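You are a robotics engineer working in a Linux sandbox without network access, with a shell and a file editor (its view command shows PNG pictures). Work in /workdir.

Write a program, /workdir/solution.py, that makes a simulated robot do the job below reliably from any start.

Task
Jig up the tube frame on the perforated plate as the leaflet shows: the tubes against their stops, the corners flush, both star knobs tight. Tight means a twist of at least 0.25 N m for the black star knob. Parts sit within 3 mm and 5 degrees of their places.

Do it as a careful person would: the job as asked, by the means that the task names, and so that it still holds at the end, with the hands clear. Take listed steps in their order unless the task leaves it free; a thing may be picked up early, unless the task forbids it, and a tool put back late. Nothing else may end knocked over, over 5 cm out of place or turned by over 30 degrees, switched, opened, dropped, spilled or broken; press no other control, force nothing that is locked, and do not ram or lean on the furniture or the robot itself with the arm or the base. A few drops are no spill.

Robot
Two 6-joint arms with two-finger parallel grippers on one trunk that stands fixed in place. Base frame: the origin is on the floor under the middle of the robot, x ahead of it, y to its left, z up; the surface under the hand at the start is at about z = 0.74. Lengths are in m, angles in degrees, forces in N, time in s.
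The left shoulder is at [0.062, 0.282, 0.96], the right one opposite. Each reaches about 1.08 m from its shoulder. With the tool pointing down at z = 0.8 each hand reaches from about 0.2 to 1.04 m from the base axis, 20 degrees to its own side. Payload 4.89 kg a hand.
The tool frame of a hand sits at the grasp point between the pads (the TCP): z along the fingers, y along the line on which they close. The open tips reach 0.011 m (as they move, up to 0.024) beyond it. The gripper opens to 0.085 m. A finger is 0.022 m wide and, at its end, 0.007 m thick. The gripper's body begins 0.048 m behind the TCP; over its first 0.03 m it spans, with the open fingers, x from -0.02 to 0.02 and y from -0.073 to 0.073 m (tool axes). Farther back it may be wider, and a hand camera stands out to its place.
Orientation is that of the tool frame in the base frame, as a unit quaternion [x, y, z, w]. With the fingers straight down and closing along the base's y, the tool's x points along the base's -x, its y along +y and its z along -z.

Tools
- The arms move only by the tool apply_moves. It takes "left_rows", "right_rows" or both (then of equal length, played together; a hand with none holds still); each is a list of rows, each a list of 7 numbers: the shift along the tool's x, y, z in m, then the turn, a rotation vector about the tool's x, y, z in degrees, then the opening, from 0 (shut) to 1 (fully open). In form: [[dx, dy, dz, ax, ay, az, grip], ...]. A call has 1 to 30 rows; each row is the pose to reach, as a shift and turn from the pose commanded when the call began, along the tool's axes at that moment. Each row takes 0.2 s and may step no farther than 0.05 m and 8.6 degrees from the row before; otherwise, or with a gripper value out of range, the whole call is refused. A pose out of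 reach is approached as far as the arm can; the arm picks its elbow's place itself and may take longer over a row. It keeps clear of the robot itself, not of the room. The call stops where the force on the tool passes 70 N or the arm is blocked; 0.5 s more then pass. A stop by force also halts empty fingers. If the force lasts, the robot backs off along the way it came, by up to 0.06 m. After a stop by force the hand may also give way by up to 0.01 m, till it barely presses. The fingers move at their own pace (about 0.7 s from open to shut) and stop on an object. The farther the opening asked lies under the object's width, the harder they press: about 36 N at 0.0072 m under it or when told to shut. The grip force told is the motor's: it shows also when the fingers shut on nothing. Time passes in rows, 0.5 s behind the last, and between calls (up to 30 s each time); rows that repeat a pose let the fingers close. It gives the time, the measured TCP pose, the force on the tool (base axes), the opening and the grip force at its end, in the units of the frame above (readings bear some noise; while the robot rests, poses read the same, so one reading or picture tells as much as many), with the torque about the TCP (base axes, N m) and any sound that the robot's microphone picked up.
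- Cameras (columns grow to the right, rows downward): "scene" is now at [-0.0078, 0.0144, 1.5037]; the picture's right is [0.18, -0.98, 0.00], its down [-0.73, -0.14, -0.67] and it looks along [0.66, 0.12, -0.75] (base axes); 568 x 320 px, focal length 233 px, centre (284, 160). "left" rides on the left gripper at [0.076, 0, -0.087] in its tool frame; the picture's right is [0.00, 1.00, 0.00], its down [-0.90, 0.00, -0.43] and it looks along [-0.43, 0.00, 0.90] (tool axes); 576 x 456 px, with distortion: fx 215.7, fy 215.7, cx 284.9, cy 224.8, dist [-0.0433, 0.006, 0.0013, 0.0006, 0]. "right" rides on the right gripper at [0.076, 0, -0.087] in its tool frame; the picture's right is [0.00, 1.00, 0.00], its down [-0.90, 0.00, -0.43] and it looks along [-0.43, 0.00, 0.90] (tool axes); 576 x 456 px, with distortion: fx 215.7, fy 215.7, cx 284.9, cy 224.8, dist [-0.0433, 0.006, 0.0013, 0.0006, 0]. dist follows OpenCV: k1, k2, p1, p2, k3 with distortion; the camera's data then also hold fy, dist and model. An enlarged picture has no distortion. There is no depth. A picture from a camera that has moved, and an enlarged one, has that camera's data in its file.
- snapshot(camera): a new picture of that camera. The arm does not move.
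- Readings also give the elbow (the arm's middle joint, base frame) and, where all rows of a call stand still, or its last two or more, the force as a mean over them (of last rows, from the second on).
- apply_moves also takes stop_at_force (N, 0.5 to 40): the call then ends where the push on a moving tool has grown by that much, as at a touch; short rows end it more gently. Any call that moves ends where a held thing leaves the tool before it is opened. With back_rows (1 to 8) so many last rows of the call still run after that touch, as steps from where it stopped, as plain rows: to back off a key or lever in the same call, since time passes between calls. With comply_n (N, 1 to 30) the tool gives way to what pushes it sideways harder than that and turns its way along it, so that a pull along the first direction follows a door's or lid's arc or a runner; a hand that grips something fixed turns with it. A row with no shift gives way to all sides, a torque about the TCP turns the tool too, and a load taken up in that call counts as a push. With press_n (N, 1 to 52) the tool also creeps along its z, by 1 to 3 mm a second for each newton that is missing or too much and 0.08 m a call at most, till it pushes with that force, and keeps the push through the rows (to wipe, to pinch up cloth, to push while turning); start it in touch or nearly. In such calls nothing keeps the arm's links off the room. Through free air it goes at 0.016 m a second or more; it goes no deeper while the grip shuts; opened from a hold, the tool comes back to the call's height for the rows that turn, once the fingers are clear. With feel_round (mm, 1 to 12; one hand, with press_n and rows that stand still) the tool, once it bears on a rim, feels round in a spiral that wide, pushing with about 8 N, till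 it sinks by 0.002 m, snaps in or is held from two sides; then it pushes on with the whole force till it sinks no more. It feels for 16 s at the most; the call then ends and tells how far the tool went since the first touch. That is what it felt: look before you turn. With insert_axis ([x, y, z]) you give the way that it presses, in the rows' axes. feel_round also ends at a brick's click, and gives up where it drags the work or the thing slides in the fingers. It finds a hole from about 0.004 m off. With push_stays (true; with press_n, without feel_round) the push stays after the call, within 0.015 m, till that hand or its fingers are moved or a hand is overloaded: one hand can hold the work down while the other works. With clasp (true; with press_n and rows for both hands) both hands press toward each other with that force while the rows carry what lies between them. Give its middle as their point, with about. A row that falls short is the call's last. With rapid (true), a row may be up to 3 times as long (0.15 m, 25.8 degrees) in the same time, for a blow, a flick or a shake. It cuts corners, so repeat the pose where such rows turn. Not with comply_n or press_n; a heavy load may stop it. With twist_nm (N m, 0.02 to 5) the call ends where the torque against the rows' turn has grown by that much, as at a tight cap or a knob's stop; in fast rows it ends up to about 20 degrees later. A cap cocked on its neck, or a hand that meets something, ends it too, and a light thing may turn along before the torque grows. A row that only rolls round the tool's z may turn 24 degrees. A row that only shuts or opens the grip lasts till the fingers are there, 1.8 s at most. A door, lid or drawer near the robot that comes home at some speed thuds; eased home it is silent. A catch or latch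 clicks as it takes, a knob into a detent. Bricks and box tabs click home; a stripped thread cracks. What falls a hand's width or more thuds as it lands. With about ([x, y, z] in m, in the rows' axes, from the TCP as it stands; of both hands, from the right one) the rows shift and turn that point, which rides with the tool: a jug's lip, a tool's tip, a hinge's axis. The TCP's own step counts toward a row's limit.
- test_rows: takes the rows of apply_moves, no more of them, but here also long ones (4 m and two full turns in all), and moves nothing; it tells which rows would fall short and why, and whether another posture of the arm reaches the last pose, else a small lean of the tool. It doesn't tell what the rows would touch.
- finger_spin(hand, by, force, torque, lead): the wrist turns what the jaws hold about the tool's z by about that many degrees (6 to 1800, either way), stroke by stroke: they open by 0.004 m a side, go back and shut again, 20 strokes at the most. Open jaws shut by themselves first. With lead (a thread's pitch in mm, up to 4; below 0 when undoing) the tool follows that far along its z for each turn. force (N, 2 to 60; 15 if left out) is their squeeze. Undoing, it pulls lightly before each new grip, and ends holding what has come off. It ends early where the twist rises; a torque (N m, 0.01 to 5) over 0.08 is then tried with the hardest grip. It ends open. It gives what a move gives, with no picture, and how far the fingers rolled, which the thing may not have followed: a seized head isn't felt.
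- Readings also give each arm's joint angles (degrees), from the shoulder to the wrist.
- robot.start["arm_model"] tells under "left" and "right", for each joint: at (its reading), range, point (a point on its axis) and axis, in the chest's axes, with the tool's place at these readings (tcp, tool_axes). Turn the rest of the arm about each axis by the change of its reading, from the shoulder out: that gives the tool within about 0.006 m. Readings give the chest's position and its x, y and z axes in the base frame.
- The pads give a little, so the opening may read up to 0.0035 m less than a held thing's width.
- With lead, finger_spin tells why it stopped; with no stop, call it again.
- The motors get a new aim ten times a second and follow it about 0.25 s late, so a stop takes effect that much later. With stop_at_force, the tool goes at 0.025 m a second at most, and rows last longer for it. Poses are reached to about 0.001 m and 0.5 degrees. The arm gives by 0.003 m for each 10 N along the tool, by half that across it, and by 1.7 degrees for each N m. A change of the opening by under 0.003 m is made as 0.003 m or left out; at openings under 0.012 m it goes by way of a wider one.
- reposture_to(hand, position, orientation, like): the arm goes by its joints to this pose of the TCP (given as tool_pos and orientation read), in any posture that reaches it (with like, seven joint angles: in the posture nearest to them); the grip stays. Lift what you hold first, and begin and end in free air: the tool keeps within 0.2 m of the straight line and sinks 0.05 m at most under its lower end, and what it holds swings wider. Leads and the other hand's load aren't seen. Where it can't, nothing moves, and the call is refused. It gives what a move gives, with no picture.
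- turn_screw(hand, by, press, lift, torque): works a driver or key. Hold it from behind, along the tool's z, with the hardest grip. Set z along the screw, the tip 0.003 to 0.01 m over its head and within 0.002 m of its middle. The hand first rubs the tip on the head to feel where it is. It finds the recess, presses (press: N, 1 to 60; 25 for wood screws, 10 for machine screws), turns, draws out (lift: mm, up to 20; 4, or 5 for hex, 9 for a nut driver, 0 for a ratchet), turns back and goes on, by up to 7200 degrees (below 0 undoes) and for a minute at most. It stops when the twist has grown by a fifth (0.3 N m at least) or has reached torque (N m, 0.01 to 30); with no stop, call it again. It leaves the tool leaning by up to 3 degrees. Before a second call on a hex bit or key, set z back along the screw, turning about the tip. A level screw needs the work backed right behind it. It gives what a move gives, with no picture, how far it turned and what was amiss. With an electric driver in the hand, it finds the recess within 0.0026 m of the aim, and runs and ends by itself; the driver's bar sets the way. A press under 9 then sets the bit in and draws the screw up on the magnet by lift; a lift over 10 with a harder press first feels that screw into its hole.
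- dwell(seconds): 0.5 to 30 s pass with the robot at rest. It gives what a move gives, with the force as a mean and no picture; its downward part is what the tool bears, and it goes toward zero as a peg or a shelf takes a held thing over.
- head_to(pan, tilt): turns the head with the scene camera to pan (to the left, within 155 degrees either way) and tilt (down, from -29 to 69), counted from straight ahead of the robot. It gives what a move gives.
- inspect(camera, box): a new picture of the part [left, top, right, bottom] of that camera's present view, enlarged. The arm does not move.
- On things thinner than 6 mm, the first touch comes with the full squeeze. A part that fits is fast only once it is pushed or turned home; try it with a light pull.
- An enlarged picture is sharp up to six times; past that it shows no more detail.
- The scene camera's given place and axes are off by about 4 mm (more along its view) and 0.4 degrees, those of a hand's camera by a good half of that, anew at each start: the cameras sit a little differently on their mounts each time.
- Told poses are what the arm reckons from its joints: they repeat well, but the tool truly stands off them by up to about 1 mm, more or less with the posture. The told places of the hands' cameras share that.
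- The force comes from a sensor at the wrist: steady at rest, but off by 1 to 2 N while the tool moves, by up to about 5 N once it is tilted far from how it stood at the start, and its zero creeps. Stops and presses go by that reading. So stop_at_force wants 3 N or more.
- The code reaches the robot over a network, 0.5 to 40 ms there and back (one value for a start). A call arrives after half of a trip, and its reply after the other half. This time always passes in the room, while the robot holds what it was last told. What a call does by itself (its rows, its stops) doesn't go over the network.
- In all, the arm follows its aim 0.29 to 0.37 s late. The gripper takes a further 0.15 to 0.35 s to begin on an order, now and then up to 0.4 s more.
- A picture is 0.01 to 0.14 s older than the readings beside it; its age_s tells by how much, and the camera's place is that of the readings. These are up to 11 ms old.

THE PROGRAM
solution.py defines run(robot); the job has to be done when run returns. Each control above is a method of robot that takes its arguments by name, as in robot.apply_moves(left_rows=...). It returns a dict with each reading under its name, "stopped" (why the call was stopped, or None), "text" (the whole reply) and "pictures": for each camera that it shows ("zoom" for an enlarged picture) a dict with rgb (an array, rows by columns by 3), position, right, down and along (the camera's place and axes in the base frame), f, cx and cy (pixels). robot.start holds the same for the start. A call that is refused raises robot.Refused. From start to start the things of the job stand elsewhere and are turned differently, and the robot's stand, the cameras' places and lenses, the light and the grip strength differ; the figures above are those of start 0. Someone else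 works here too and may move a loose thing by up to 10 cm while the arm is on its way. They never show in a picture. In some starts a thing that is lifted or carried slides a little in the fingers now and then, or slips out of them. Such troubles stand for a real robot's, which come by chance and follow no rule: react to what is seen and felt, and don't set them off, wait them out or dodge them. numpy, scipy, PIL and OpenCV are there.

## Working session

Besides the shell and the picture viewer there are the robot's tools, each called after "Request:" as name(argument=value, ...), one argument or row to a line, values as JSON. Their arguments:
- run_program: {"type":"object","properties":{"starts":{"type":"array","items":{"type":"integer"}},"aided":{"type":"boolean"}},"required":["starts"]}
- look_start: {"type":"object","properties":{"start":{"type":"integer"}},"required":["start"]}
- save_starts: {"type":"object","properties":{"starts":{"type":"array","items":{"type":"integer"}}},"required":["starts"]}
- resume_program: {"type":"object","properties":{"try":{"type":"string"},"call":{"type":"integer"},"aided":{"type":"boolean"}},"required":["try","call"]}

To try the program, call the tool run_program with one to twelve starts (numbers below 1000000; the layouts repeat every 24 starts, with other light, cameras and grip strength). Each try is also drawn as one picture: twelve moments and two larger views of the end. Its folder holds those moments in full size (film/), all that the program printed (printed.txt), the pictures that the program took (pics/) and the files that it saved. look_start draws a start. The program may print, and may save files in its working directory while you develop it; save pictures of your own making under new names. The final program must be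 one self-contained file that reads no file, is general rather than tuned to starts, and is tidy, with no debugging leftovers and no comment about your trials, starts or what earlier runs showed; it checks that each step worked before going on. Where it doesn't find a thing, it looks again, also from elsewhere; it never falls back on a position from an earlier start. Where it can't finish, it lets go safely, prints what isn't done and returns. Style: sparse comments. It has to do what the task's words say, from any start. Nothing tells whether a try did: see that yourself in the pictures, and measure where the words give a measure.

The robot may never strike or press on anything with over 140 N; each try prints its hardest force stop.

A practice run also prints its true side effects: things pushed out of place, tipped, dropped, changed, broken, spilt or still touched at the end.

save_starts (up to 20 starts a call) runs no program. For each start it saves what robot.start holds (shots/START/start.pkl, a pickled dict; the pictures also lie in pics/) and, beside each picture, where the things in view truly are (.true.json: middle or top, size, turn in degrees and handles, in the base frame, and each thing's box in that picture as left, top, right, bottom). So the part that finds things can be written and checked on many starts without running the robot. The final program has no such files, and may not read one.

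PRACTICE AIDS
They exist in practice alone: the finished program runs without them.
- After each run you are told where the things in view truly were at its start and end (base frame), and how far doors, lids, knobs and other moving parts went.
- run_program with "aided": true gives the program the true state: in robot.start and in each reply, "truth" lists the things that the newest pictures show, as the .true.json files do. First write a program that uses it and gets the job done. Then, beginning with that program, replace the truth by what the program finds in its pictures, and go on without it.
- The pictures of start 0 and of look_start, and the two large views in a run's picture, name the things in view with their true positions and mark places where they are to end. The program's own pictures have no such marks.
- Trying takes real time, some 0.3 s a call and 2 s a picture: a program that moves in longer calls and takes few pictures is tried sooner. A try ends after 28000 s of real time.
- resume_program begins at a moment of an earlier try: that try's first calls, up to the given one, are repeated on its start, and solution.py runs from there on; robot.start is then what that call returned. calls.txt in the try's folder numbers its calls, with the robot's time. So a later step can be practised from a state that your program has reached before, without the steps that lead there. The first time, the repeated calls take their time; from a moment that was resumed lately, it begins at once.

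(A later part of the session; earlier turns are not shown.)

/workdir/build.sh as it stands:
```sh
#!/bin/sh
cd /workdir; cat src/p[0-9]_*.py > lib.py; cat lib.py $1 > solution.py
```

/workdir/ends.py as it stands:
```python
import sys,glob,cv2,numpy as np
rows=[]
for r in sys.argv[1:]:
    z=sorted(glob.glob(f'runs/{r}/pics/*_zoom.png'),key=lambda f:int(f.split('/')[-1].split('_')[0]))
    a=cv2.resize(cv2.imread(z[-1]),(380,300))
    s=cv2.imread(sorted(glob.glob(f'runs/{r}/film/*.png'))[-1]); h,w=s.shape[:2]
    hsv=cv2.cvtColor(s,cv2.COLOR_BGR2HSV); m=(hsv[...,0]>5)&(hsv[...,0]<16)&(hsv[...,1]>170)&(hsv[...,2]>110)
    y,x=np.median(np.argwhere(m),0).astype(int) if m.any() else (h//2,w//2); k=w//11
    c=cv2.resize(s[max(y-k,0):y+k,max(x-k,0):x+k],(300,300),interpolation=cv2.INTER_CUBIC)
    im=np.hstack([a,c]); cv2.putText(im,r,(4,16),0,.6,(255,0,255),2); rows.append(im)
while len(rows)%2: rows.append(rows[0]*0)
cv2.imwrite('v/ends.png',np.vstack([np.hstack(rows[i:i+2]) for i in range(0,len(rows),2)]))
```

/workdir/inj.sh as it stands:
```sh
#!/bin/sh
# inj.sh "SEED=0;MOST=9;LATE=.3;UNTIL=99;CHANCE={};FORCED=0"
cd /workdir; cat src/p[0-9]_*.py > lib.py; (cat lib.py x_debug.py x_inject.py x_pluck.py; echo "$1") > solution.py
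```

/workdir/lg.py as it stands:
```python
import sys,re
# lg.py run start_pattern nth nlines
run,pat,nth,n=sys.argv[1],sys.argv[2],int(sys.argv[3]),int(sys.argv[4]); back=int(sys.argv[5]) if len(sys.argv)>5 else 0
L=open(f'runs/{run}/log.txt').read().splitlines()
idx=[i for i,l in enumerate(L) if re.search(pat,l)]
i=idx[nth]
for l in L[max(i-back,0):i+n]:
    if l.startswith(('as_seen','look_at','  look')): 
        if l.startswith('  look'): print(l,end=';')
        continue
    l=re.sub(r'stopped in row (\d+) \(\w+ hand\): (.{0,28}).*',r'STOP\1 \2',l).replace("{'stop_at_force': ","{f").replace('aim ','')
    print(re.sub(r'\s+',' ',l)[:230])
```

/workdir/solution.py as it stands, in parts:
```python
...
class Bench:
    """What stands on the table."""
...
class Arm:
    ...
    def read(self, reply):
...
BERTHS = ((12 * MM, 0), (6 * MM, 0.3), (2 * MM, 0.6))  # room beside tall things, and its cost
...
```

```bash
cd /workdir && cp -r src src_039
cat x_pluck.py; sh inj.sh "SEED=5;MOST=4;LATE=.7;UNTIL=99;CHANCE={'knob':.9,'ring':.4,'stop':.08,'pin':.2,'long tube':.05,'short tube':.05,'cross plate':.1,'bar':.1};FORCED=0"; python -c "import ast;ast.parse(open('solution.py').read())"
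```

```text
# ======== development: force makeshift grasps of a random class on parts that lie
_run3 = run
def run(robot):
    rng = np.random.default_rng(int(robot.start["pictures"]["left"]["rgb"].mean() * 1000) + SEED)
    G = globals(); na, mg = G["next_action"], G["makeshift_grasps"]; S = dict(cls=None, last=False)
    if rng.random() < FORCED:
        print("forcing plucks")
        def _mg(part):
            if S["cls"] is None: return mg(part)
            def cls(g):
                a = aim_of(part.level @ g.held.inverse(), 0)
                return round(wrap(a[3] - part.bearing, 180) / 10), round(abs(a[4]) / 10)
            return [g for g in mg(part) if cls(g) == S["cls"] and g.cost > S["least"]]
        def _na(bench, arms, goal):
            odd = [p for p in bench.loose if (p.tilt or perched(p)) and p.kind == goal.kind]
            if odd and not S["last"]:
                for _ in range(5):
                    S["cls"] = (int(rng.choice([0, 0, 2, -2, 4, -4, 9, -9, 7, -7, 5, -5])), int(rng.choice([0, 0, 2, 4]))); S["least"] = rng.choice([0, 5, 6])
                    pl = Planner(bench, arms, odd[0])
                    if a := next(filter(None, pl.plucks()), None):
                        S["last"] = True
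                        print(f"FORCED {odd[0].kind} t{from_vertical(odd[0].pose.R[:, 2]):.0f} class {S['cls']} w{a.grasp.width} o{a.grasp.opening:.3f} c{a.grasp.cost:.1f}/{a.cost:.1f}"); return a
            S["cls"] = None
            a = na(bench, arms, goal)
            if isinstance(a, Transfer) and a.goal is goal: S["last"] = False
            return a
        G["next_action"], G["makeshift_grasps"] = _na, _mg
    na2 = G["next_action"]
    def _say(bench, arms, goal):
        a = na2(bench, arms, goal)
        if a and (isinstance(a, Slide) or a.grasp.makeshift):
            print("PLAN", "pluck" if isinstance(a, Transfer) else "draw" if a.opening else "drag", a.part.kind, ((a.part.middle - [*bench.plate.p[:2], TABLE]) * 1e3).round().astype(int), f"c{a.cost:.1f}")
        return a
    G["next_action"] = _say
    _run3(robot)
```

Request:
run_program(
  starts=[66,60,5,7,9,13,18,42],
  aided=true,
)

```text
start 66: the program ran to its end; ended at 1303 s after 599 calls; force stops 0; side effects: jig knob on the floor; picture: runs/039_start66/film.png
truly, at the start (base frame, m): silver stop middle [0.511, 0.397, 0.752], turned -90.0 degrees; silver stop middle [0.56, 0.34, 0.76], turned 96.0 degrees; silver stop middle [0.62, 0.43, 0.766], turned -90.0 degrees; silver stop middle [0.62, 0.38, 0.766], turned -90.0 degrees; silver stop middle [0.67, 0.43, 0.766], turned -90.0 degrees; silver stop middle [0.67, 0.38, 0.766], turned -90.0 degrees; brass locating pin middle [0.587, 0.666, 0.764], turned 130.0 degrees; brass locating pin middle [0.862, 0.406, 0.764], turned -121.0 degrees; long square tube middle [0.715, -0.044, 0.752], turned 8.0 degrees; short square tube middle [0.674, -0.264, 0.752], turned 174.0 degrees; orange clamp bar middle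 [0.607, 0.501, 0.746], turned -96.0 degrees; thrust ring middle [0.999, 0.357, 0.744], turned 109.0 degrees; long square tube middle [0.689, -0.156, 0.752], turned 8.0 degrees; short square tube middle [0.86, -0.167, 0.752], turned 86.0 degrees; orange clamp bar middle [0.604, 0.587, 0.746], turned -98.0 degrees; thrust ring middle [0.839, 0.616, 0.744], turned -68.0 degrees
truly, at the end (base frame, m): silver stop middle [0.795, 0.05, 0.784], turned 40.0 degrees; silver stop middle [0.595, 0.25, 0.784], turned 169.0 degrees; silver stop middle [0.795, 0.25, 0.784], turned -100.0 degrees; silver stop middle [0.595, 0.05, 0.784], turned -113.0 degrees; silver stop middle [0.695, 0.0, 0.784], turned -146.0 degrees; silver stop middle [0.695, 0.3, 0.784], turned -157.0 degrees; brass locating pin middle [0.745, 0.15, 0.788], turned 85.0 degrees; brass locating pin middle [0.645, 0.15, 0.788], turned -143.0 degrees; long square tube middle [0.62, 0.149, 0.794], turned -90.0 degrees; short square tube middle [0.694, 0.275, 0.794], turned 180.0 degrees; orange clamp bar middle [0.695, 0.25, 0.813], turned -90.0 degrees; thrust ring middle [0.696, 0.05, 0.823], turned 109.0 degrees; long square tube middle [0.77, 0.149, 0.794], turned -90.0 degrees; short square tube middle [0.695, 0.024, 0.794], turned 0.0 degrees; orange clamp bar middle [0.696, 0.05, 0.813], turned -90.0 degrees; thrust ring middle [0.695, 0.25, 0.823], turned 177.0 degrees
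PLAN drag long tube [  20 -194   12] c2.5
stopped in row 5 (left hand): the held thing left the tool; the commanded pose is now the measured one; looking again
STUDY ring g0.52 at [147 423   4] -> ring t0 m1.13 | true t0 err [0 0 0]
DROPPED knob at [  6 103 153]; looking again
no knob is within reach; looking again
no knob is within reach; looking again
STUDY knob g0.12 at [-50  54  57] -> None
PLAN pluck knob [  49 -180   31] c7.7
the knob is no longer there; looking again
SKIP knob
The frame is jigged up and both knobs are tight.

start 60: the program ran to its end; ended at 1239 s after 655 calls; force stops 0; side effects: none; picture: runs/039_start60/film.png
truly, at the start (base frame, m): silver stop middle [0.57, 0.23, 0.766], turned -90.0 degrees; silver stop middle [0.564, 0.14, 0.76], turned -17.0 degrees; silver stop middle [0.62, 0.23, 0.766], turned -90.0 degrees; silver stop middle [0.612, 0.14, 0.76], turned -52.0 degrees; silver stop middle [0.67, 0.23, 0.766], turned -90.0 degrees; silver stop middle [0.67, 0.18, 0.766], turned -90.0 degrees; brass locating pin middle [0.789, 0.235, 0.751], turned -90.0 degrees; brass locating pin middle [0.552, -0.004, 0.764], turned 9.0 degrees; long square tube middle [0.697, -0.261, 0.752], turned -172.0 degrees; short square tube middle [0.618, -0.427, 0.752], turned 5.0 degrees; orange clamp bar middle [0.655, 0.305, 0.746], turned -83.0 degrees; thrust ring middle [0.836, 0.339, 0.744], turned 145.0 degrees; long square tube middle [0.69, -0.334, 0.752], turned 1.0 degrees; short square tube middle [0.829, -0.421, 0.752], turned 9.0 degrees; orange clamp bar middle [0.709, 0.449, 0.746], turned 60.0 degrees; thrust ring middle [0.589, 0.384, 0.744], turned -116.0 degrees
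truly, at the end (base frame, m): silver stop middle [0.795, -0.15, 0.784], turned -126.0 degrees; silver stop middle [0.595, -0.15, 0.784], turned -93.0 degrees; silver stop middle [0.795, 0.05, 0.784], turned -97.0 degrees; silver stop middle [0.595, 0.05, 0.784], turned -113.0 degrees; silver stop middle [0.695, -0.2, 0.784], turned -119.0 degrees; silver stop middle [0.695, 0.1, 0.784], turned -81.0 degrees; brass locating pin middle [0.745, -0.05, 0.788], turned -169.0 degrees; brass locating pin middle [0.645, -0.05, 0.788], turned 32.0 degrees; long square tube middle [0.77, -0.049, 0.794], turned -90.0 degrees; short square tube middle [0.695, 0.074, 0.794], turned -1.0 degrees; orange clamp bar middle [0.695, 0.05, 0.813], turned -90.0 degrees; thrust ring middle [0.695, 0.05, 0.823], turned 127.0 degrees; long square tube middle [0.62, -0.049, 0.794], turned 90.0 degrees; short square tube middle [0.694, -0.175, 0.794], turned 1.0 degrees; orange clamp bar middle [0.695, -0.149, 0.813], turned 90.0 degrees; thrust ring middle [0.695, -0.15, 0.823], turned -153.0 degrees
DROPPED stop at [-25 279 163]; looking again
STUDY stop g0.78 at [-25 280  26] -> stop t0 m1.35 | true t0 err [0 0 0]
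DROPPED stop at [-124  279  164]; looking again
STUDY stop g0.83 at [-125  280   26] -> stop t0 m1.32 | true t0 err [-1  0  0]
DROPPED short tube at [  58 -292  153]; looking again
STUDY short tube g0.76 at [  91 -340   12] -> short tube t0 m1.75 | true t180 err [-1  0  0]
DROPPED knob at [ 41 151 154]; looking again
STUDY knob g0.70 at [ 38 191  26] -> knob t119 m1.13
The frame is jigged up and both knobs are tight.

start 5: the program ran to its end; ended at 2245 s after 938 calls; force stops 0; side effects: jig knob on the floor; picture: runs/039_start5/film.png
truly, at the start (base frame, m): silver stop middle [0.623, 0.468, 0.76], turned -70.0 degrees; silver stop middle [0.67, 0.33, 0.766], turned -90.0 degrees; silver stop middle [0.72, 0.38, 0.766], turned -90.0 degrees; silver stop middle [0.72, 0.33, 0.766], turned -90.0 degrees; silver stop middle [0.892, 0.392, 0.76], turned 4.0 degrees; silver stop middle [0.77, 0.33, 0.766], turned -90.0 degrees; brass locating pin middle [0.653, 0.597, 0.764], turned -133.0 degrees; brass locating pin middle [1.02, 0.389, 0.764], turned 163.0 degrees; long square tube middle [0.752, -0.102, 0.752], turned -1.0 degrees; short square tube middle [0.688, -0.284, 0.752], turned 135.0 degrees; orange clamp bar middle [0.924, 0.576, 0.746], turned -14.0 degrees; thrust ring middle [0.835, 0.587, 0.744], turned 107.0 degrees; long square tube middle [0.881, -0.162, 0.752], turned 0.0 degrees; short square tube middle [0.883, -0.243, 0.752], turned -34.0 degrees; orange clamp bar middle [0.735, 0.51, 0.746], turned -87.0 degrees; thrust ring middle [0.735, 0.603, 0.744], turned -46.0 degrees
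truly, at the end (base frame, m): silver stop middle [0.895, 0.0, 0.784], turned -100.0 degrees; silver stop middle [0.695, 0.2, 0.784], turned -101.0 degrees; silver stop middle [0.795, -0.05, 0.784], turned -163.0 degrees; silver stop middle [0.695, 0.0, 0.784], turned -143.0 degrees; silver stop middle [0.895, 0.2, 0.784], turned -11.0 degrees; silver stop middle [0.795, 0.25, 0.784], turned -126.0 degrees; brass locating pin middle [0.745, 0.1, 0.788], turned -177.0 degrees; brass locating pin middle [0.845, 0.1, 0.788], turned 148.0 degrees; long square tube middle [0.72, 0.099, 0.794], turned -90.0 degrees; short square tube middle [0.795, 0.225, 0.794], turned 180.0 degrees; orange clamp bar middle [0.795, 0.0, 0.813], turned -90.0 degrees; thrust ring middle [0.794, 0.2, 0.823], turned 93.0 degrees; long square tube middle [0.871, 0.1, 0.794], turned -90.0 degrees; short square tube middle [0.795, -0.025, 0.794], turned 0.0 degrees; orange clamp bar middle [0.795, 0.2, 0.813], turned -90.0 degrees; thrust ring middle [0.795, 0.0, 0.823], turned -43.0 degrees
stopped in row 3 (left hand): the held thing left the tool; the commanded pose is now the measured one; looking again
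STUDY stop g0.75 at [-24 230  26] -> stop t0 m1.32 | true t0 err [0 0 0]
DROPPED stop at [-76 279 164]; looking again
STUDY stop g0.67 at [-75 280  26] -> stop t0 m1.27 | true t0 err [1 0 0]
PLAN drag long tube [ -42 -202   12] c2.7
DROPPED ring at [ 40 487 142]; looking again
STUDY ring g0.64 at [ 41 486   4] -> ring t0 m1.21 | true t0 err [ 0 -1  0]
DROPPED ring at [-20 101 141]; looking again
STUDY ring g0.46 at [-21 101  90] -> ring t27 m1.25 | true t29 err [0 0 1]
DROPPED knob at [ 88 173 153]; looking again
STUDY knob g0.49 at [278 646  22] -> None
STUDY knob g0.28 at [-50 184  44] -> None
STUDY knob g0.17 at [-96 194  17] -> None
PLAN pluck knob [ 96 150  35] c8.5
the knob is no longer there; looking again
STUDY knob g0.50 at [290 646  22] -> None
STUDY knob g0.46 at [180 646  22] -> None
STUDY knob g0.28 at [-66 182  44] -> None
STUDY knob g0.16 at [-14 192  13] -> None
no knob is within reach; looking again
STUDY knob g0.50 at [278 646  22] -> None
STUDY knob g0.26 at [-52 172  44] -> None
STUDY knob g0.18 at [-96 194  17] -> None
no knob is within reach; looking again
STUDY knob g0.49 at [280 646  22] -> None
STUDY knob g0.17 at [-96 194  17] -> None
STUDY knob g0.16 at [-48 196  17] -> None
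STUDY knob g0.15 at [-138 -130   35] -> None
no knob is within reach; looking again
STUDY knob g0.51 at [290 646  22] -> None
STUDY knob g0.46 at [180 646  22] -> None
STUDY knob g0.17 at [-50 196  17] -> None
STUDY knob g0.15 at [-100  190   13] -> None
STUDY knob g0.14 at [-10 192  13] -> None
PLAN pluck knob [ 98 141  31] c16.9
the knob is no longer there; looking again
STUDY knob g0.27 at [-46 186  44] -> None
STUDY knob g0.22 at [  4 134  66] -> None | true t0 err [ 4  9 12]
STUDY knob g0.18 at [-104  196   22] -> None
SKIP knob
The frame is jigged up and both knobs are tight.

start 7: the program ran to its end; ended at 1323 s after 707 calls; force stops 0; side effects: none; picture: runs/039_start7/film.png
truly, at the start (base frame, m): silver stop middle [0.473, 0.228, 0.76], turned -94.0 degrees; silver stop middle [0.475, 0.049, 0.76], turned 8.0 degrees; silver stop middle [0.57, 0.28, 0.766], turned -90.0 degrees; silver stop middle [0.57, 0.23, 0.766], turned -90.0 degrees; silver stop middle [0.62, 0.28, 0.766], turned -90.0 degrees; silver stop middle [0.62, 0.23, 0.766], turned -90.0 degrees; brass locating pin middle [0.5, 0.174, 0.764], turned 160.0 degrees; brass locating pin middle [0.488, -0.082, 0.764], turned 83.0 degrees; long square tube middle [0.677, -0.205, 0.752], turned 10.0 degrees; short square tube middle [0.524, -0.443, 0.752], turned 57.0 degrees; orange clamp bar middle [0.557, 0.387, 0.746], turned -91.0 degrees; thrust ring middle [0.848, 0.498, 0.744], turned -107.0 degrees; long square tube middle [0.623, -0.29, 0.752], turned -8.0 degrees; short square tube middle [0.902, -0.294, 0.752], turned -115.0 degrees; orange clamp bar middle [0.576, 0.527, 0.746], turned 17.0 degrees; thrust ring middle [0.868, 0.31, 0.744], turned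 17.0 degrees
truly, at the end (base frame, m): silver stop middle [0.545, -0.1, 0.784], turned -117.0 degrees; silver stop middle [0.545, 0.1, 0.784], turned 9.0 degrees; silver stop middle [0.745, 0.1, 0.784], turned -97.0 degrees; silver stop middle [0.745, -0.1, 0.784], turned -121.0 degrees; silver stop middle [0.645, -0.15, 0.784], turned -126.0 degrees; silver stop middle [0.645, 0.15, 0.784], turned -102.0 degrees; brass locating pin middle [0.695, 0.0, 0.788], turned 159.0 degrees; brass locating pin middle [0.595, 0.0, 0.788], turned 84.0 degrees; long square tube middle [0.57, 0.001, 0.794], turned 90.0 degrees; short square tube middle [0.645, -0.126, 0.794], turned 0.0 degrees; orange clamp bar middle [0.644, -0.1, 0.813], turned 90.0 degrees; thrust ring middle [0.646, -0.1, 0.823], turned -136.0 degrees; long square tube middle [0.72, 0.0, 0.794], turned 90.0 degrees; short square tube middle [0.645, 0.125, 0.794], turned 179.0 degrees; orange clamp bar middle [0.645, 0.1, 0.813], turned -90.0 degrees; thrust ring middle [0.645, 0.1, 0.823], turned 2.0 degrees
DROPPED stop at [-98 -67 124]; looking again
STUDY stop g0.74 at [-176  -58   12] -> stop t90 m1.01 | true t90 err [ 1  0 -1]
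DROPPED pin at [-48  87 129]; looking again
STUDY pin g0.52 at [-46  89  66] -> pin t0 m1.05 | true t0 err [0 2 0]
something is in the way of the bar; looking again
STUDY bar g0.72 at [-45 337   6] -> bar t0 m1.58 | true t0 err [1 0 0]
PLAN drag bar [-45 337   6] c1.1
DROPPED bar at [-10  -1 149]; looking again
STUDY bar g0.88 at [-11 -41  73] -> bar t0 m1.87 | true t180 err [0 1 0]
DROPPED ring at [182 437 142]; looking again
STUDY ring g0.61 at [174 419   4] -> ring t0 m1.06 | true t0 err [-1  1  0]
The frame is jigged up and both knobs are tight.

start 9: the program ran to its end; ended at 1235 s after 672 calls; force stops 0; side effects: none; picture: runs/039_start9/film.png
truly, at the start (base frame, m): silver stop middle [0.513, 0.296, 0.76], turned 105.0 degrees; silver stop middle [0.57, 0.28, 0.766], turned -90.0 degrees; silver stop middle [0.62, 0.33, 0.766], turned -90.0 degrees; silver stop middle [0.624, 0.238, 0.76], turned -155.0 degrees; silver stop middle [0.67, 0.33, 0.766], turned -90.0 degrees; silver stop middle [0.67, 0.28, 0.766], turned -90.0 degrees; brass locating pin middle [0.733, 0.432, 0.764], turned -127.0 degrees; brass locating pin middle [0.609, 0.535, 0.764], turned -168.0 degrees; long square tube middle [0.701, -0.151, 0.752], turned 8.0 degrees; short square tube middle [0.68, -0.328, 0.752], turned 3.0 degrees; orange clamp bar middle [0.874, 0.566, 0.746], turned 146.0 degrees; thrust ring middle [0.834, 0.451, 0.744], turned -88.0 degrees; long square tube middle [0.762, -0.23, 0.752], turned 1.0 degrees; short square tube middle [0.854, -0.314, 0.752], turned -47.0 degrees; orange clamp bar middle [0.606, 0.432, 0.746], turned 78.0 degrees; thrust ring middle [0.672, 0.569, 0.744], turned 81.0 degrees
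truly, at the end (base frame, m): silver stop middle [0.695, -0.1, 0.784], turned 67.0 degrees; silver stop middle [0.595, 0.15, 0.784], turned -98.0 degrees; silver stop middle [0.795, 0.15, 0.784], turned -98.0 degrees; silver stop middle [0.795, -0.05, 0.784], turned -86.0 degrees; silver stop middle [0.695, 0.2, 0.784], turned -125.0 degrees; silver stop middle [0.595, -0.05, 0.784], turned -89.0 degrees; brass locating pin middle [0.645, 0.05, 0.788], turned -165.0 degrees; brass locating pin middle [0.745, 0.05, 0.788], turned 154.0 degrees; long square tube middle [0.62, 0.05, 0.794], turned 90.0 degrees; short square tube middle [0.696, 0.175, 0.794], turned -1.0 degrees; orange clamp bar middle [0.694, -0.05, 0.813], turned 90.0 degrees; long square tube middle [0.77, 0.051, 0.794], turned 90.0 degrees; short square tube middle [0.695, -0.075, 0.794], turned 0.0 degrees; orange clamp bar middle [0.695, 0.149, 0.813], turned 90.0 degrees; thrust ring middle [0.695, -0.05, 0.823], turned 36.0 degrees; drilled cross plate middle [0.695, 0.05, 0.795], turned -90.0 degrees
something is in the way of the cross plate; looking again
STUDY cross plate g0.73 at [  40 -414    5] -> cross plate t0 m1.38
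DROPPED bar at [-49 257 150]; looking again
STUDY bar g0.75 at [-51 274  30] -> bar t0 m1.71 | true t0 err [1 1 0]
DROPPED knob at [105 193 154]; looking again
STUDY knob g0.69 at [ 92 212  13] -> knob t180 m1.35
DROPPED knob at [ 13 351 173]; looking again
STUDY knob g0.72 at [ 36 380  17] -> knob t50 m1.38
The frame is jigged up and both knobs are tight.

start 13: the program ran to its end; ended at 1407 s after 737 calls; force stops 0; side effects: none; picture: runs/039_start13/film.png
truly, at the start (base frame, m): silver stop middle [0.557, 0.408, 0.752], turned 90.0 degrees; silver stop middle [0.61, 0.339, 0.76], turned -75.0 degrees; silver stop middle [0.67, 0.43, 0.766], turned -90.0 degrees; silver stop middle [0.67, 0.38, 0.766], turned -90.0 degrees; silver stop middle [0.72, 0.43, 0.766], turned -90.0 degrees; silver stop middle [0.72, 0.38, 0.766], turned -90.0 degrees; brass locating pin middle [0.622, 0.559, 0.764], turned -179.0 degrees; brass locating pin middle [0.94, 0.483, 0.764], turned -98.0 degrees; long square tube middle [0.772, -0.072, 0.752], turned 9.0 degrees; short square tube middle [0.68, -0.311, 0.752], turned 160.0 degrees; orange clamp bar middle [0.645, 0.509, 0.746], turned -90.0 degrees; thrust ring middle [0.978, 0.401, 0.744], turned 158.0 degrees; long square tube middle [0.74, -0.134, 0.752], turned 1.0 degrees; short square tube middle [0.992, -0.169, 0.752], turned -41.0 degrees; orange clamp bar middle [0.736, 0.631, 0.746], turned 45.0 degrees; thrust ring middle [0.952, 0.604, 0.744], turned -6.0 degrees
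truly, at the end (base frame, m): silver stop middle [0.845, 0.05, 0.784], turned -71.0 degrees; silver stop middle [0.645, 0.25, 0.784], turned 0.0 degrees; silver stop middle [0.845, 0.25, 0.784], turned -101.0 degrees; silver stop middle [0.645, 0.05, 0.784], turned -112.0 degrees; silver stop middle [0.745, 0.0, 0.784], turned -145.0 degrees; silver stop middle [0.745, 0.3, 0.784], turned -147.0 degrees; brass locating pin middle [0.795, 0.15, 0.788], turned 71.0 degrees; brass locating pin middle [0.695, 0.15, 0.788], turned -129.0 degrees; long square tube middle [0.82, 0.15, 0.794], turned -90.0 degrees; short square tube middle [0.744, 0.275, 0.794], turned 180.0 degrees; orange clamp bar middle [0.745, 0.25, 0.813], turned -90.0 degrees; thrust ring middle [0.745, 0.05, 0.823], turned -134.0 degrees; long square tube middle [0.67, 0.149, 0.794], turned -90.0 degrees; short square tube middle [0.745, 0.024, 0.794], turned 1.0 degrees; orange clamp bar middle [0.745, 0.049, 0.813], turned 90.0 degrees; drilled cross plate middle [0.745, 0.15, 0.795], turned 90.0 degrees
the stop is no longer there; looking again
STUDY stop g0.72 at [-60 443  12] -> stop t90 m1.11 | true t90 err [0 0 0]
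DROPPED pin at [-123  409  139]; looking again
STUDY pin g0.78 at [-137  454   12] -> pin t80 m1.24 | true t79 err [0 1 0]
PLAN drag short tube [ 247 -319   12] c7.2
DROPPED cross plate at [  55 -490  146]; looking again
STUDY cross plate g0.75 at [  55 -491    5] -> cross plate t0 m1.38
DROPPED ring at [232 250 138]; looking again
STUDY ring g0.69 at [229 224   4] -> ring t0 m1.32 | true t180 err [1 0 0]
DROPPED knob at [ 82 193 154]; looking again
STUDY knob g0.77 at [107 362  13] -> knob t0 m1.24
STUDY knob g0.75 at [ 86 534  13] -> knob t180 m1.40
The frame is jigged up and both knobs are tight.

start 18: the program ran to its end; ended at 1240 s after 694 calls; force stops 0; side effects: none; picture: runs/039_start18/film.png
truly, at the start (base frame, m): silver stop middle [0.511, 0.397, 0.752], turned -90.0 degrees; silver stop middle [0.56, 0.34, 0.76], turned 96.0 degrees; silver stop middle [0.62, 0.43, 0.766], turned -90.0 degrees; silver stop middle [0.62, 0.38, 0.766], turned -90.0 degrees; silver stop middle [0.67, 0.43, 0.766], turned -90.0 degrees; silver stop middle [0.67, 0.38, 0.766], turned -90.0 degrees; brass locating pin middle [0.587, 0.666, 0.764], turned 130.0 degrees; brass locating pin middle [0.862, 0.406, 0.764], turned -121.0 degrees; long square tube middle [0.715, -0.044, 0.752], turned 8.0 degrees; short square tube middle [0.674, -0.264, 0.752], turned 174.0 degrees; orange clamp bar middle [0.607, 0.501, 0.746], turned -96.0 degrees; thrust ring middle [0.999, 0.357, 0.744], turned 109.0 degrees; long square tube middle [0.689, -0.156, 0.752], turned 8.0 degrees; short square tube middle [0.86, -0.167, 0.752], turned 86.0 degrees; orange clamp bar middle [0.604, 0.587, 0.746], turned -98.0 degrees; thrust ring middle [0.839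, 0.616, 0.744], turned -68.0 degrees
truly, at the end (base frame, m): silver stop middle [0.795, 0.05, 0.784], turned 18.0 degrees; silver stop middle [0.795, 0.25, 0.784], turned -79.0 degrees; silver stop middle [0.695, 0.0, 0.784], turned -144.0 degrees; silver stop middle [0.595, 0.25, 0.784], turned -126.0 degrees; silver stop middle [0.695, 0.3, 0.784], turned -135.0 degrees; silver stop middle [0.595, 0.05, 0.784], turned -146.0 degrees; brass locating pin middle [0.745, 0.15, 0.788], turned 88.0 degrees; brass locating pin middle [0.645, 0.15, 0.788], turned -143.0 degrees; long square tube middle [0.62, 0.149, 0.794], turned -90.0 degrees; short square tube middle [0.694, 0.275, 0.794], turned 180.0 degrees; orange clamp bar middle [0.696, 0.25, 0.813], turned -91.0 degrees; thrust ring middle [0.695, 0.05, 0.823], turned 108.0 degrees; long square tube middle [0.77, 0.149, 0.794], turned -90.0 degrees; short square tube middle [0.694, 0.025, 0.794], turned 1.0 degrees; orange clamp bar middle [0.696, 0.05, 0.813], turned -89.0 degrees; thrust ring middle [0.695, 0.25, 0.823], turned -98.0 degrees
DROPPED stop at [-123  161  104]; looking again
STUDY stop g0.79 at [-176  177   12] -> stop t90 m1.22 | true t90 err [-1 -1 -1]
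DROPPED pin at [-68 386 168]; looking again
STUDY pin g0.56 at [-61 360  36] -> pin t0 m1.43 | true t0 err [-1  0  0]
PLAN drag long tube [  20 -194   12] c2.5
DROPPED short tube at [  57 -227  153]; looking again
STUDY short tube g0.79 at [ 116 -220   12] -> short tube t0 m1.82 | true t90 err [-1  0  0]
DROPPED cross plate at [ -22 -131  147]; looking again
STUDY cross plate g0.62 at [ -28 -150   71] -> cross plate t7 m1.46
The frame is jigged up and both knobs are tight.

start 42: the program ran to its end; ended at 1294 s after 675 calls; force stops 0; side effects: none; picture: runs/039_start42/film.png
truly, at the start (base frame, m): silver stop middle [0.511, 0.397, 0.752], turned -90.0 degrees; silver stop middle [0.56, 0.34, 0.76], turned 96.0 degrees; silver stop middle [0.62, 0.43, 0.766], turned -90.0 degrees; silver stop middle [0.62, 0.38, 0.766], turned -90.0 degrees; silver stop middle [0.67, 0.43, 0.766], turned -90.0 degrees; silver stop middle [0.67, 0.38, 0.766], turned -90.0 degrees; brass locating pin middle [0.587, 0.666, 0.764], turned 130.0 degrees; brass locating pin middle [0.862, 0.406, 0.764], turned -121.0 degrees; long square tube middle [0.715, -0.044, 0.752], turned 8.0 degrees; short square tube middle [0.674, -0.264, 0.752], turned 174.0 degrees; orange clamp bar middle [0.607, 0.501, 0.746], turned -96.0 degrees; thrust ring middle [0.999, 0.357, 0.744], turned 109.0 degrees; long square tube middle [0.689, -0.156, 0.752], turned 8.0 degrees; short square tube middle [0.86, -0.167, 0.752], turned 86.0 degrees; orange clamp bar middle [0.604, 0.587, 0.746], turned -98.0 degrees; drilled cross plate middle [0.613, -0.34, 0.745], turned -84.0 degrees
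truly, at the end (base frame, m): silver stop middle [0.795, 0.05, 0.784], turned 19.0 degrees; silver stop middle [0.595, 0.25, 0.784], turned 169.0 degrees; silver stop middle [0.795, 0.25, 0.784], turned -100.0 degrees; silver stop middle [0.595, 0.05, 0.784], turned -144.0 degrees; silver stop middle [0.695, 0.0, 0.784], turned -124.0 degrees; silver stop middle [0.695, 0.3, 0.784], turned -153.0 degrees; brass locating pin middle [0.745, 0.15, 0.788], turned 77.0 degrees; brass locating pin middle [0.645, 0.15, 0.788], turned -143.0 degrees; long square tube middle [0.62, 0.149, 0.794], turned -90.0 degrees; short square tube middle [0.695, 0.275, 0.794], turned 179.0 degrees; orange clamp bar middle [0.695, 0.249, 0.813], turned -90.0 degrees; thrust ring middle [0.696, 0.05, 0.823], turned 117.0 degrees; long square tube middle [0.77, 0.15, 0.794], turned -90.0 degrees; short square tube middle [0.694, 0.024, 0.794], turned 0.0 degrees; orange clamp bar middle [0.695, 0.05, 0.813], turned -90.0 degrees; drilled cross plate middle [0.695, 0.15, 0.795], turned -90.0 degrees
DROPPED stop at [ -3 -84 164]; looking again
STUDY stop g0.55 at [-44 -87  54] -> stop t90 m0.87 | true t90 err [ 0 -1 -1]
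PLAN drag long tube [  20 -194   12] c2.5
DROPPED long tube at [  -8 -223  155]; looking again
STUDY long tube g0.75 at [  24 -218   12] -> long tube t0 m1.36 | true t0 err [0 0 0]
DROPPED ring at [144 464 142]; looking again
STUDY ring g0.68 at [136 465   4] -> ring t0 m1.26 | true t0 err [ 1 -2  0]
DROPPED knob at [185 195 154]; looking again
STUDY knob g0.73 at [185 187  17] -> knob t50 m1.43
The frame is jigged up and both knobs are tight.
```

```bash
cd /workdir; for r in 039_start66 039_start5; do echo == $r; python lg.py $r "DROPPED knob" 0 8 4; grep -n -i "thud" runs/$r/log.txt | cut -c1-200; done; grep -h "^rss" runs/039_*/log.txt | tr '\n' ' '; bash -c 'python ends.py 039_start{60,7,9,13,18,42}'
```

```text
== 039_start66
 t701.9 l n1 [0.8803 0.347 0.7751] [7.5 0.2] w43.6 F[ 0.3 -0.1 0.2] T[0.04 0. 0. ] 
 -> take [left <knob [0.88 0.3473 0.753 ] b0.0 t0 m0.49> pick[0.88 0.3473 0.7751 7.4906 0. ] place[ 0.696 0.25 0.8721 -7.5094 0. ] open0.054 c0.1]
fit_in [ 0.696 0.25 0.8721 -7.5094 0. ] <knob [0.696 0.25 0.85 ] b0.0 t0 m0.00>
 t703.6 l n5 [0.8804 0.3468 0.893 ] [7.5 0.2] w43.6 F[ 0. 0. -0.5] T[ 0.01 -0.04 -0.02] 
 ! fit_in Surprise('DROPPED knob at [ 6 103 153]')
 ! step_toward Surprise('DROPPED knob at [ 6 103 153]')
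look_again 0
empty_hand
 t707.9 l n4 [0.6958 0.2496 0.9503] [-7.1 -0.4] w55.6 F[ 0.3 -0.3 -0.4] T[ 0.05 0.01 -0.02] 
 t709.8 l n6 [0.6955 0.171 1.0502] [-0.1 0.2] w85.2 F[0.4 0.4 0. ] T[-0.04 0.03 -0.01] 
  look #91; t712.2 l n8 [0.6965 0.39 1.0498] [-0.1 -0.2] w85.2 F[ 0.5 -0.2 0.1] T[ 0.05 0.03 -0.01] 
== 039_start5
 t876.4 l n1 [0.919 0.3028 0.7757] [45.3 -0.1] w44.0 F[-1.1 -0.1 0.3] T[ 0.03 -0.15 -0.01] 
 -> take [left <knob [0.9189 0.3032 0.753 ] b0.0 t0 m0.51> pick[ 0.9189 0.3032 0.7751 45.3407 0. ] place[ 0.7949 0.1998 0.8721 -7.1593 0. ] open0.054 c0.4]
fit_in [ 0.7949 0.1998 0.8721 -7.1593 0. ] <knob [0.7949 0.1998 0.85 ] b0.0 t0 m0.00>
 t878.1 l n5 [0.9191 0.3027 0.8933] [45.3 -0.1] w44.0 F[-0.6 0.2 0.2] T[-0.02 -0.08 -0.02] 
 ! fit_in Surprise('DROPPED knob at [ 88 173 153]')
 ! step_toward Surprise('DROPPED knob at [ 88 173 153]')
look_again 0
empty_hand
 t881.4 l n4 [0.8663 0.2586 0.95 ] [23.1 0. ] w56.0 F[-0.8 0.1 -0.4] T[-0.01 -0.11 -0.02] 
 t883.5 l n7 [0.7951 0.1196 1.0503] [0.2 0. ] w85.2 F[-0.2 0.7 -0.6] T[-0.08 -0.01 -0.02] 
  look #136; t885.9 l n8 [0.7973 0.3399 1.0501] [-0.5 0. ] w85.2 F[-0.7 -0.4 0. ] T[ 0.06 -0.1 -0.01] 
rss 408 cpu 208 rss 408 cpu 168 rss 426 cpu 167 rss 418 cpu 1392 rss 417 cpu 168 rss 405 cpu 537 rss 406 cpu 189 rss 397 cpu 167 
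```

View /workdir/v/ends.png

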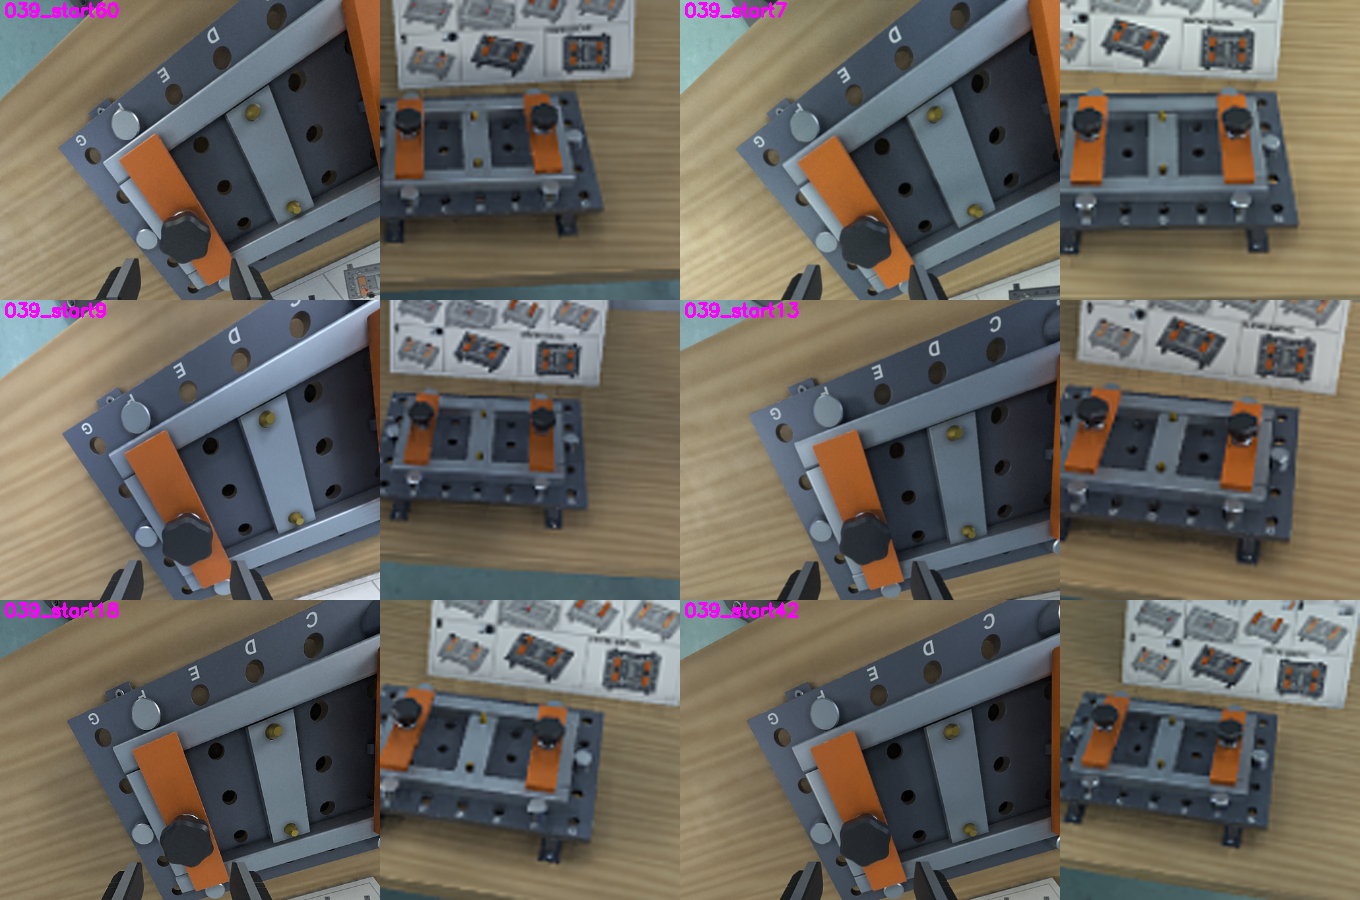

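```bash
cd /workdir && sh build.sh && awk 'length>120' solution.py; wc -l solution.py; python -m pyflakes solution.py 2>&1 | head; grep -n "open(\|pickle\|truth\|TODO" solution.py; python -c "import solution"; md5sum solution.py
```

```text
2012 solution.py
python3.13: No module named pyflakes
8ffd3c18dc36eb03a0d2362fbda6b309  solution.py
```

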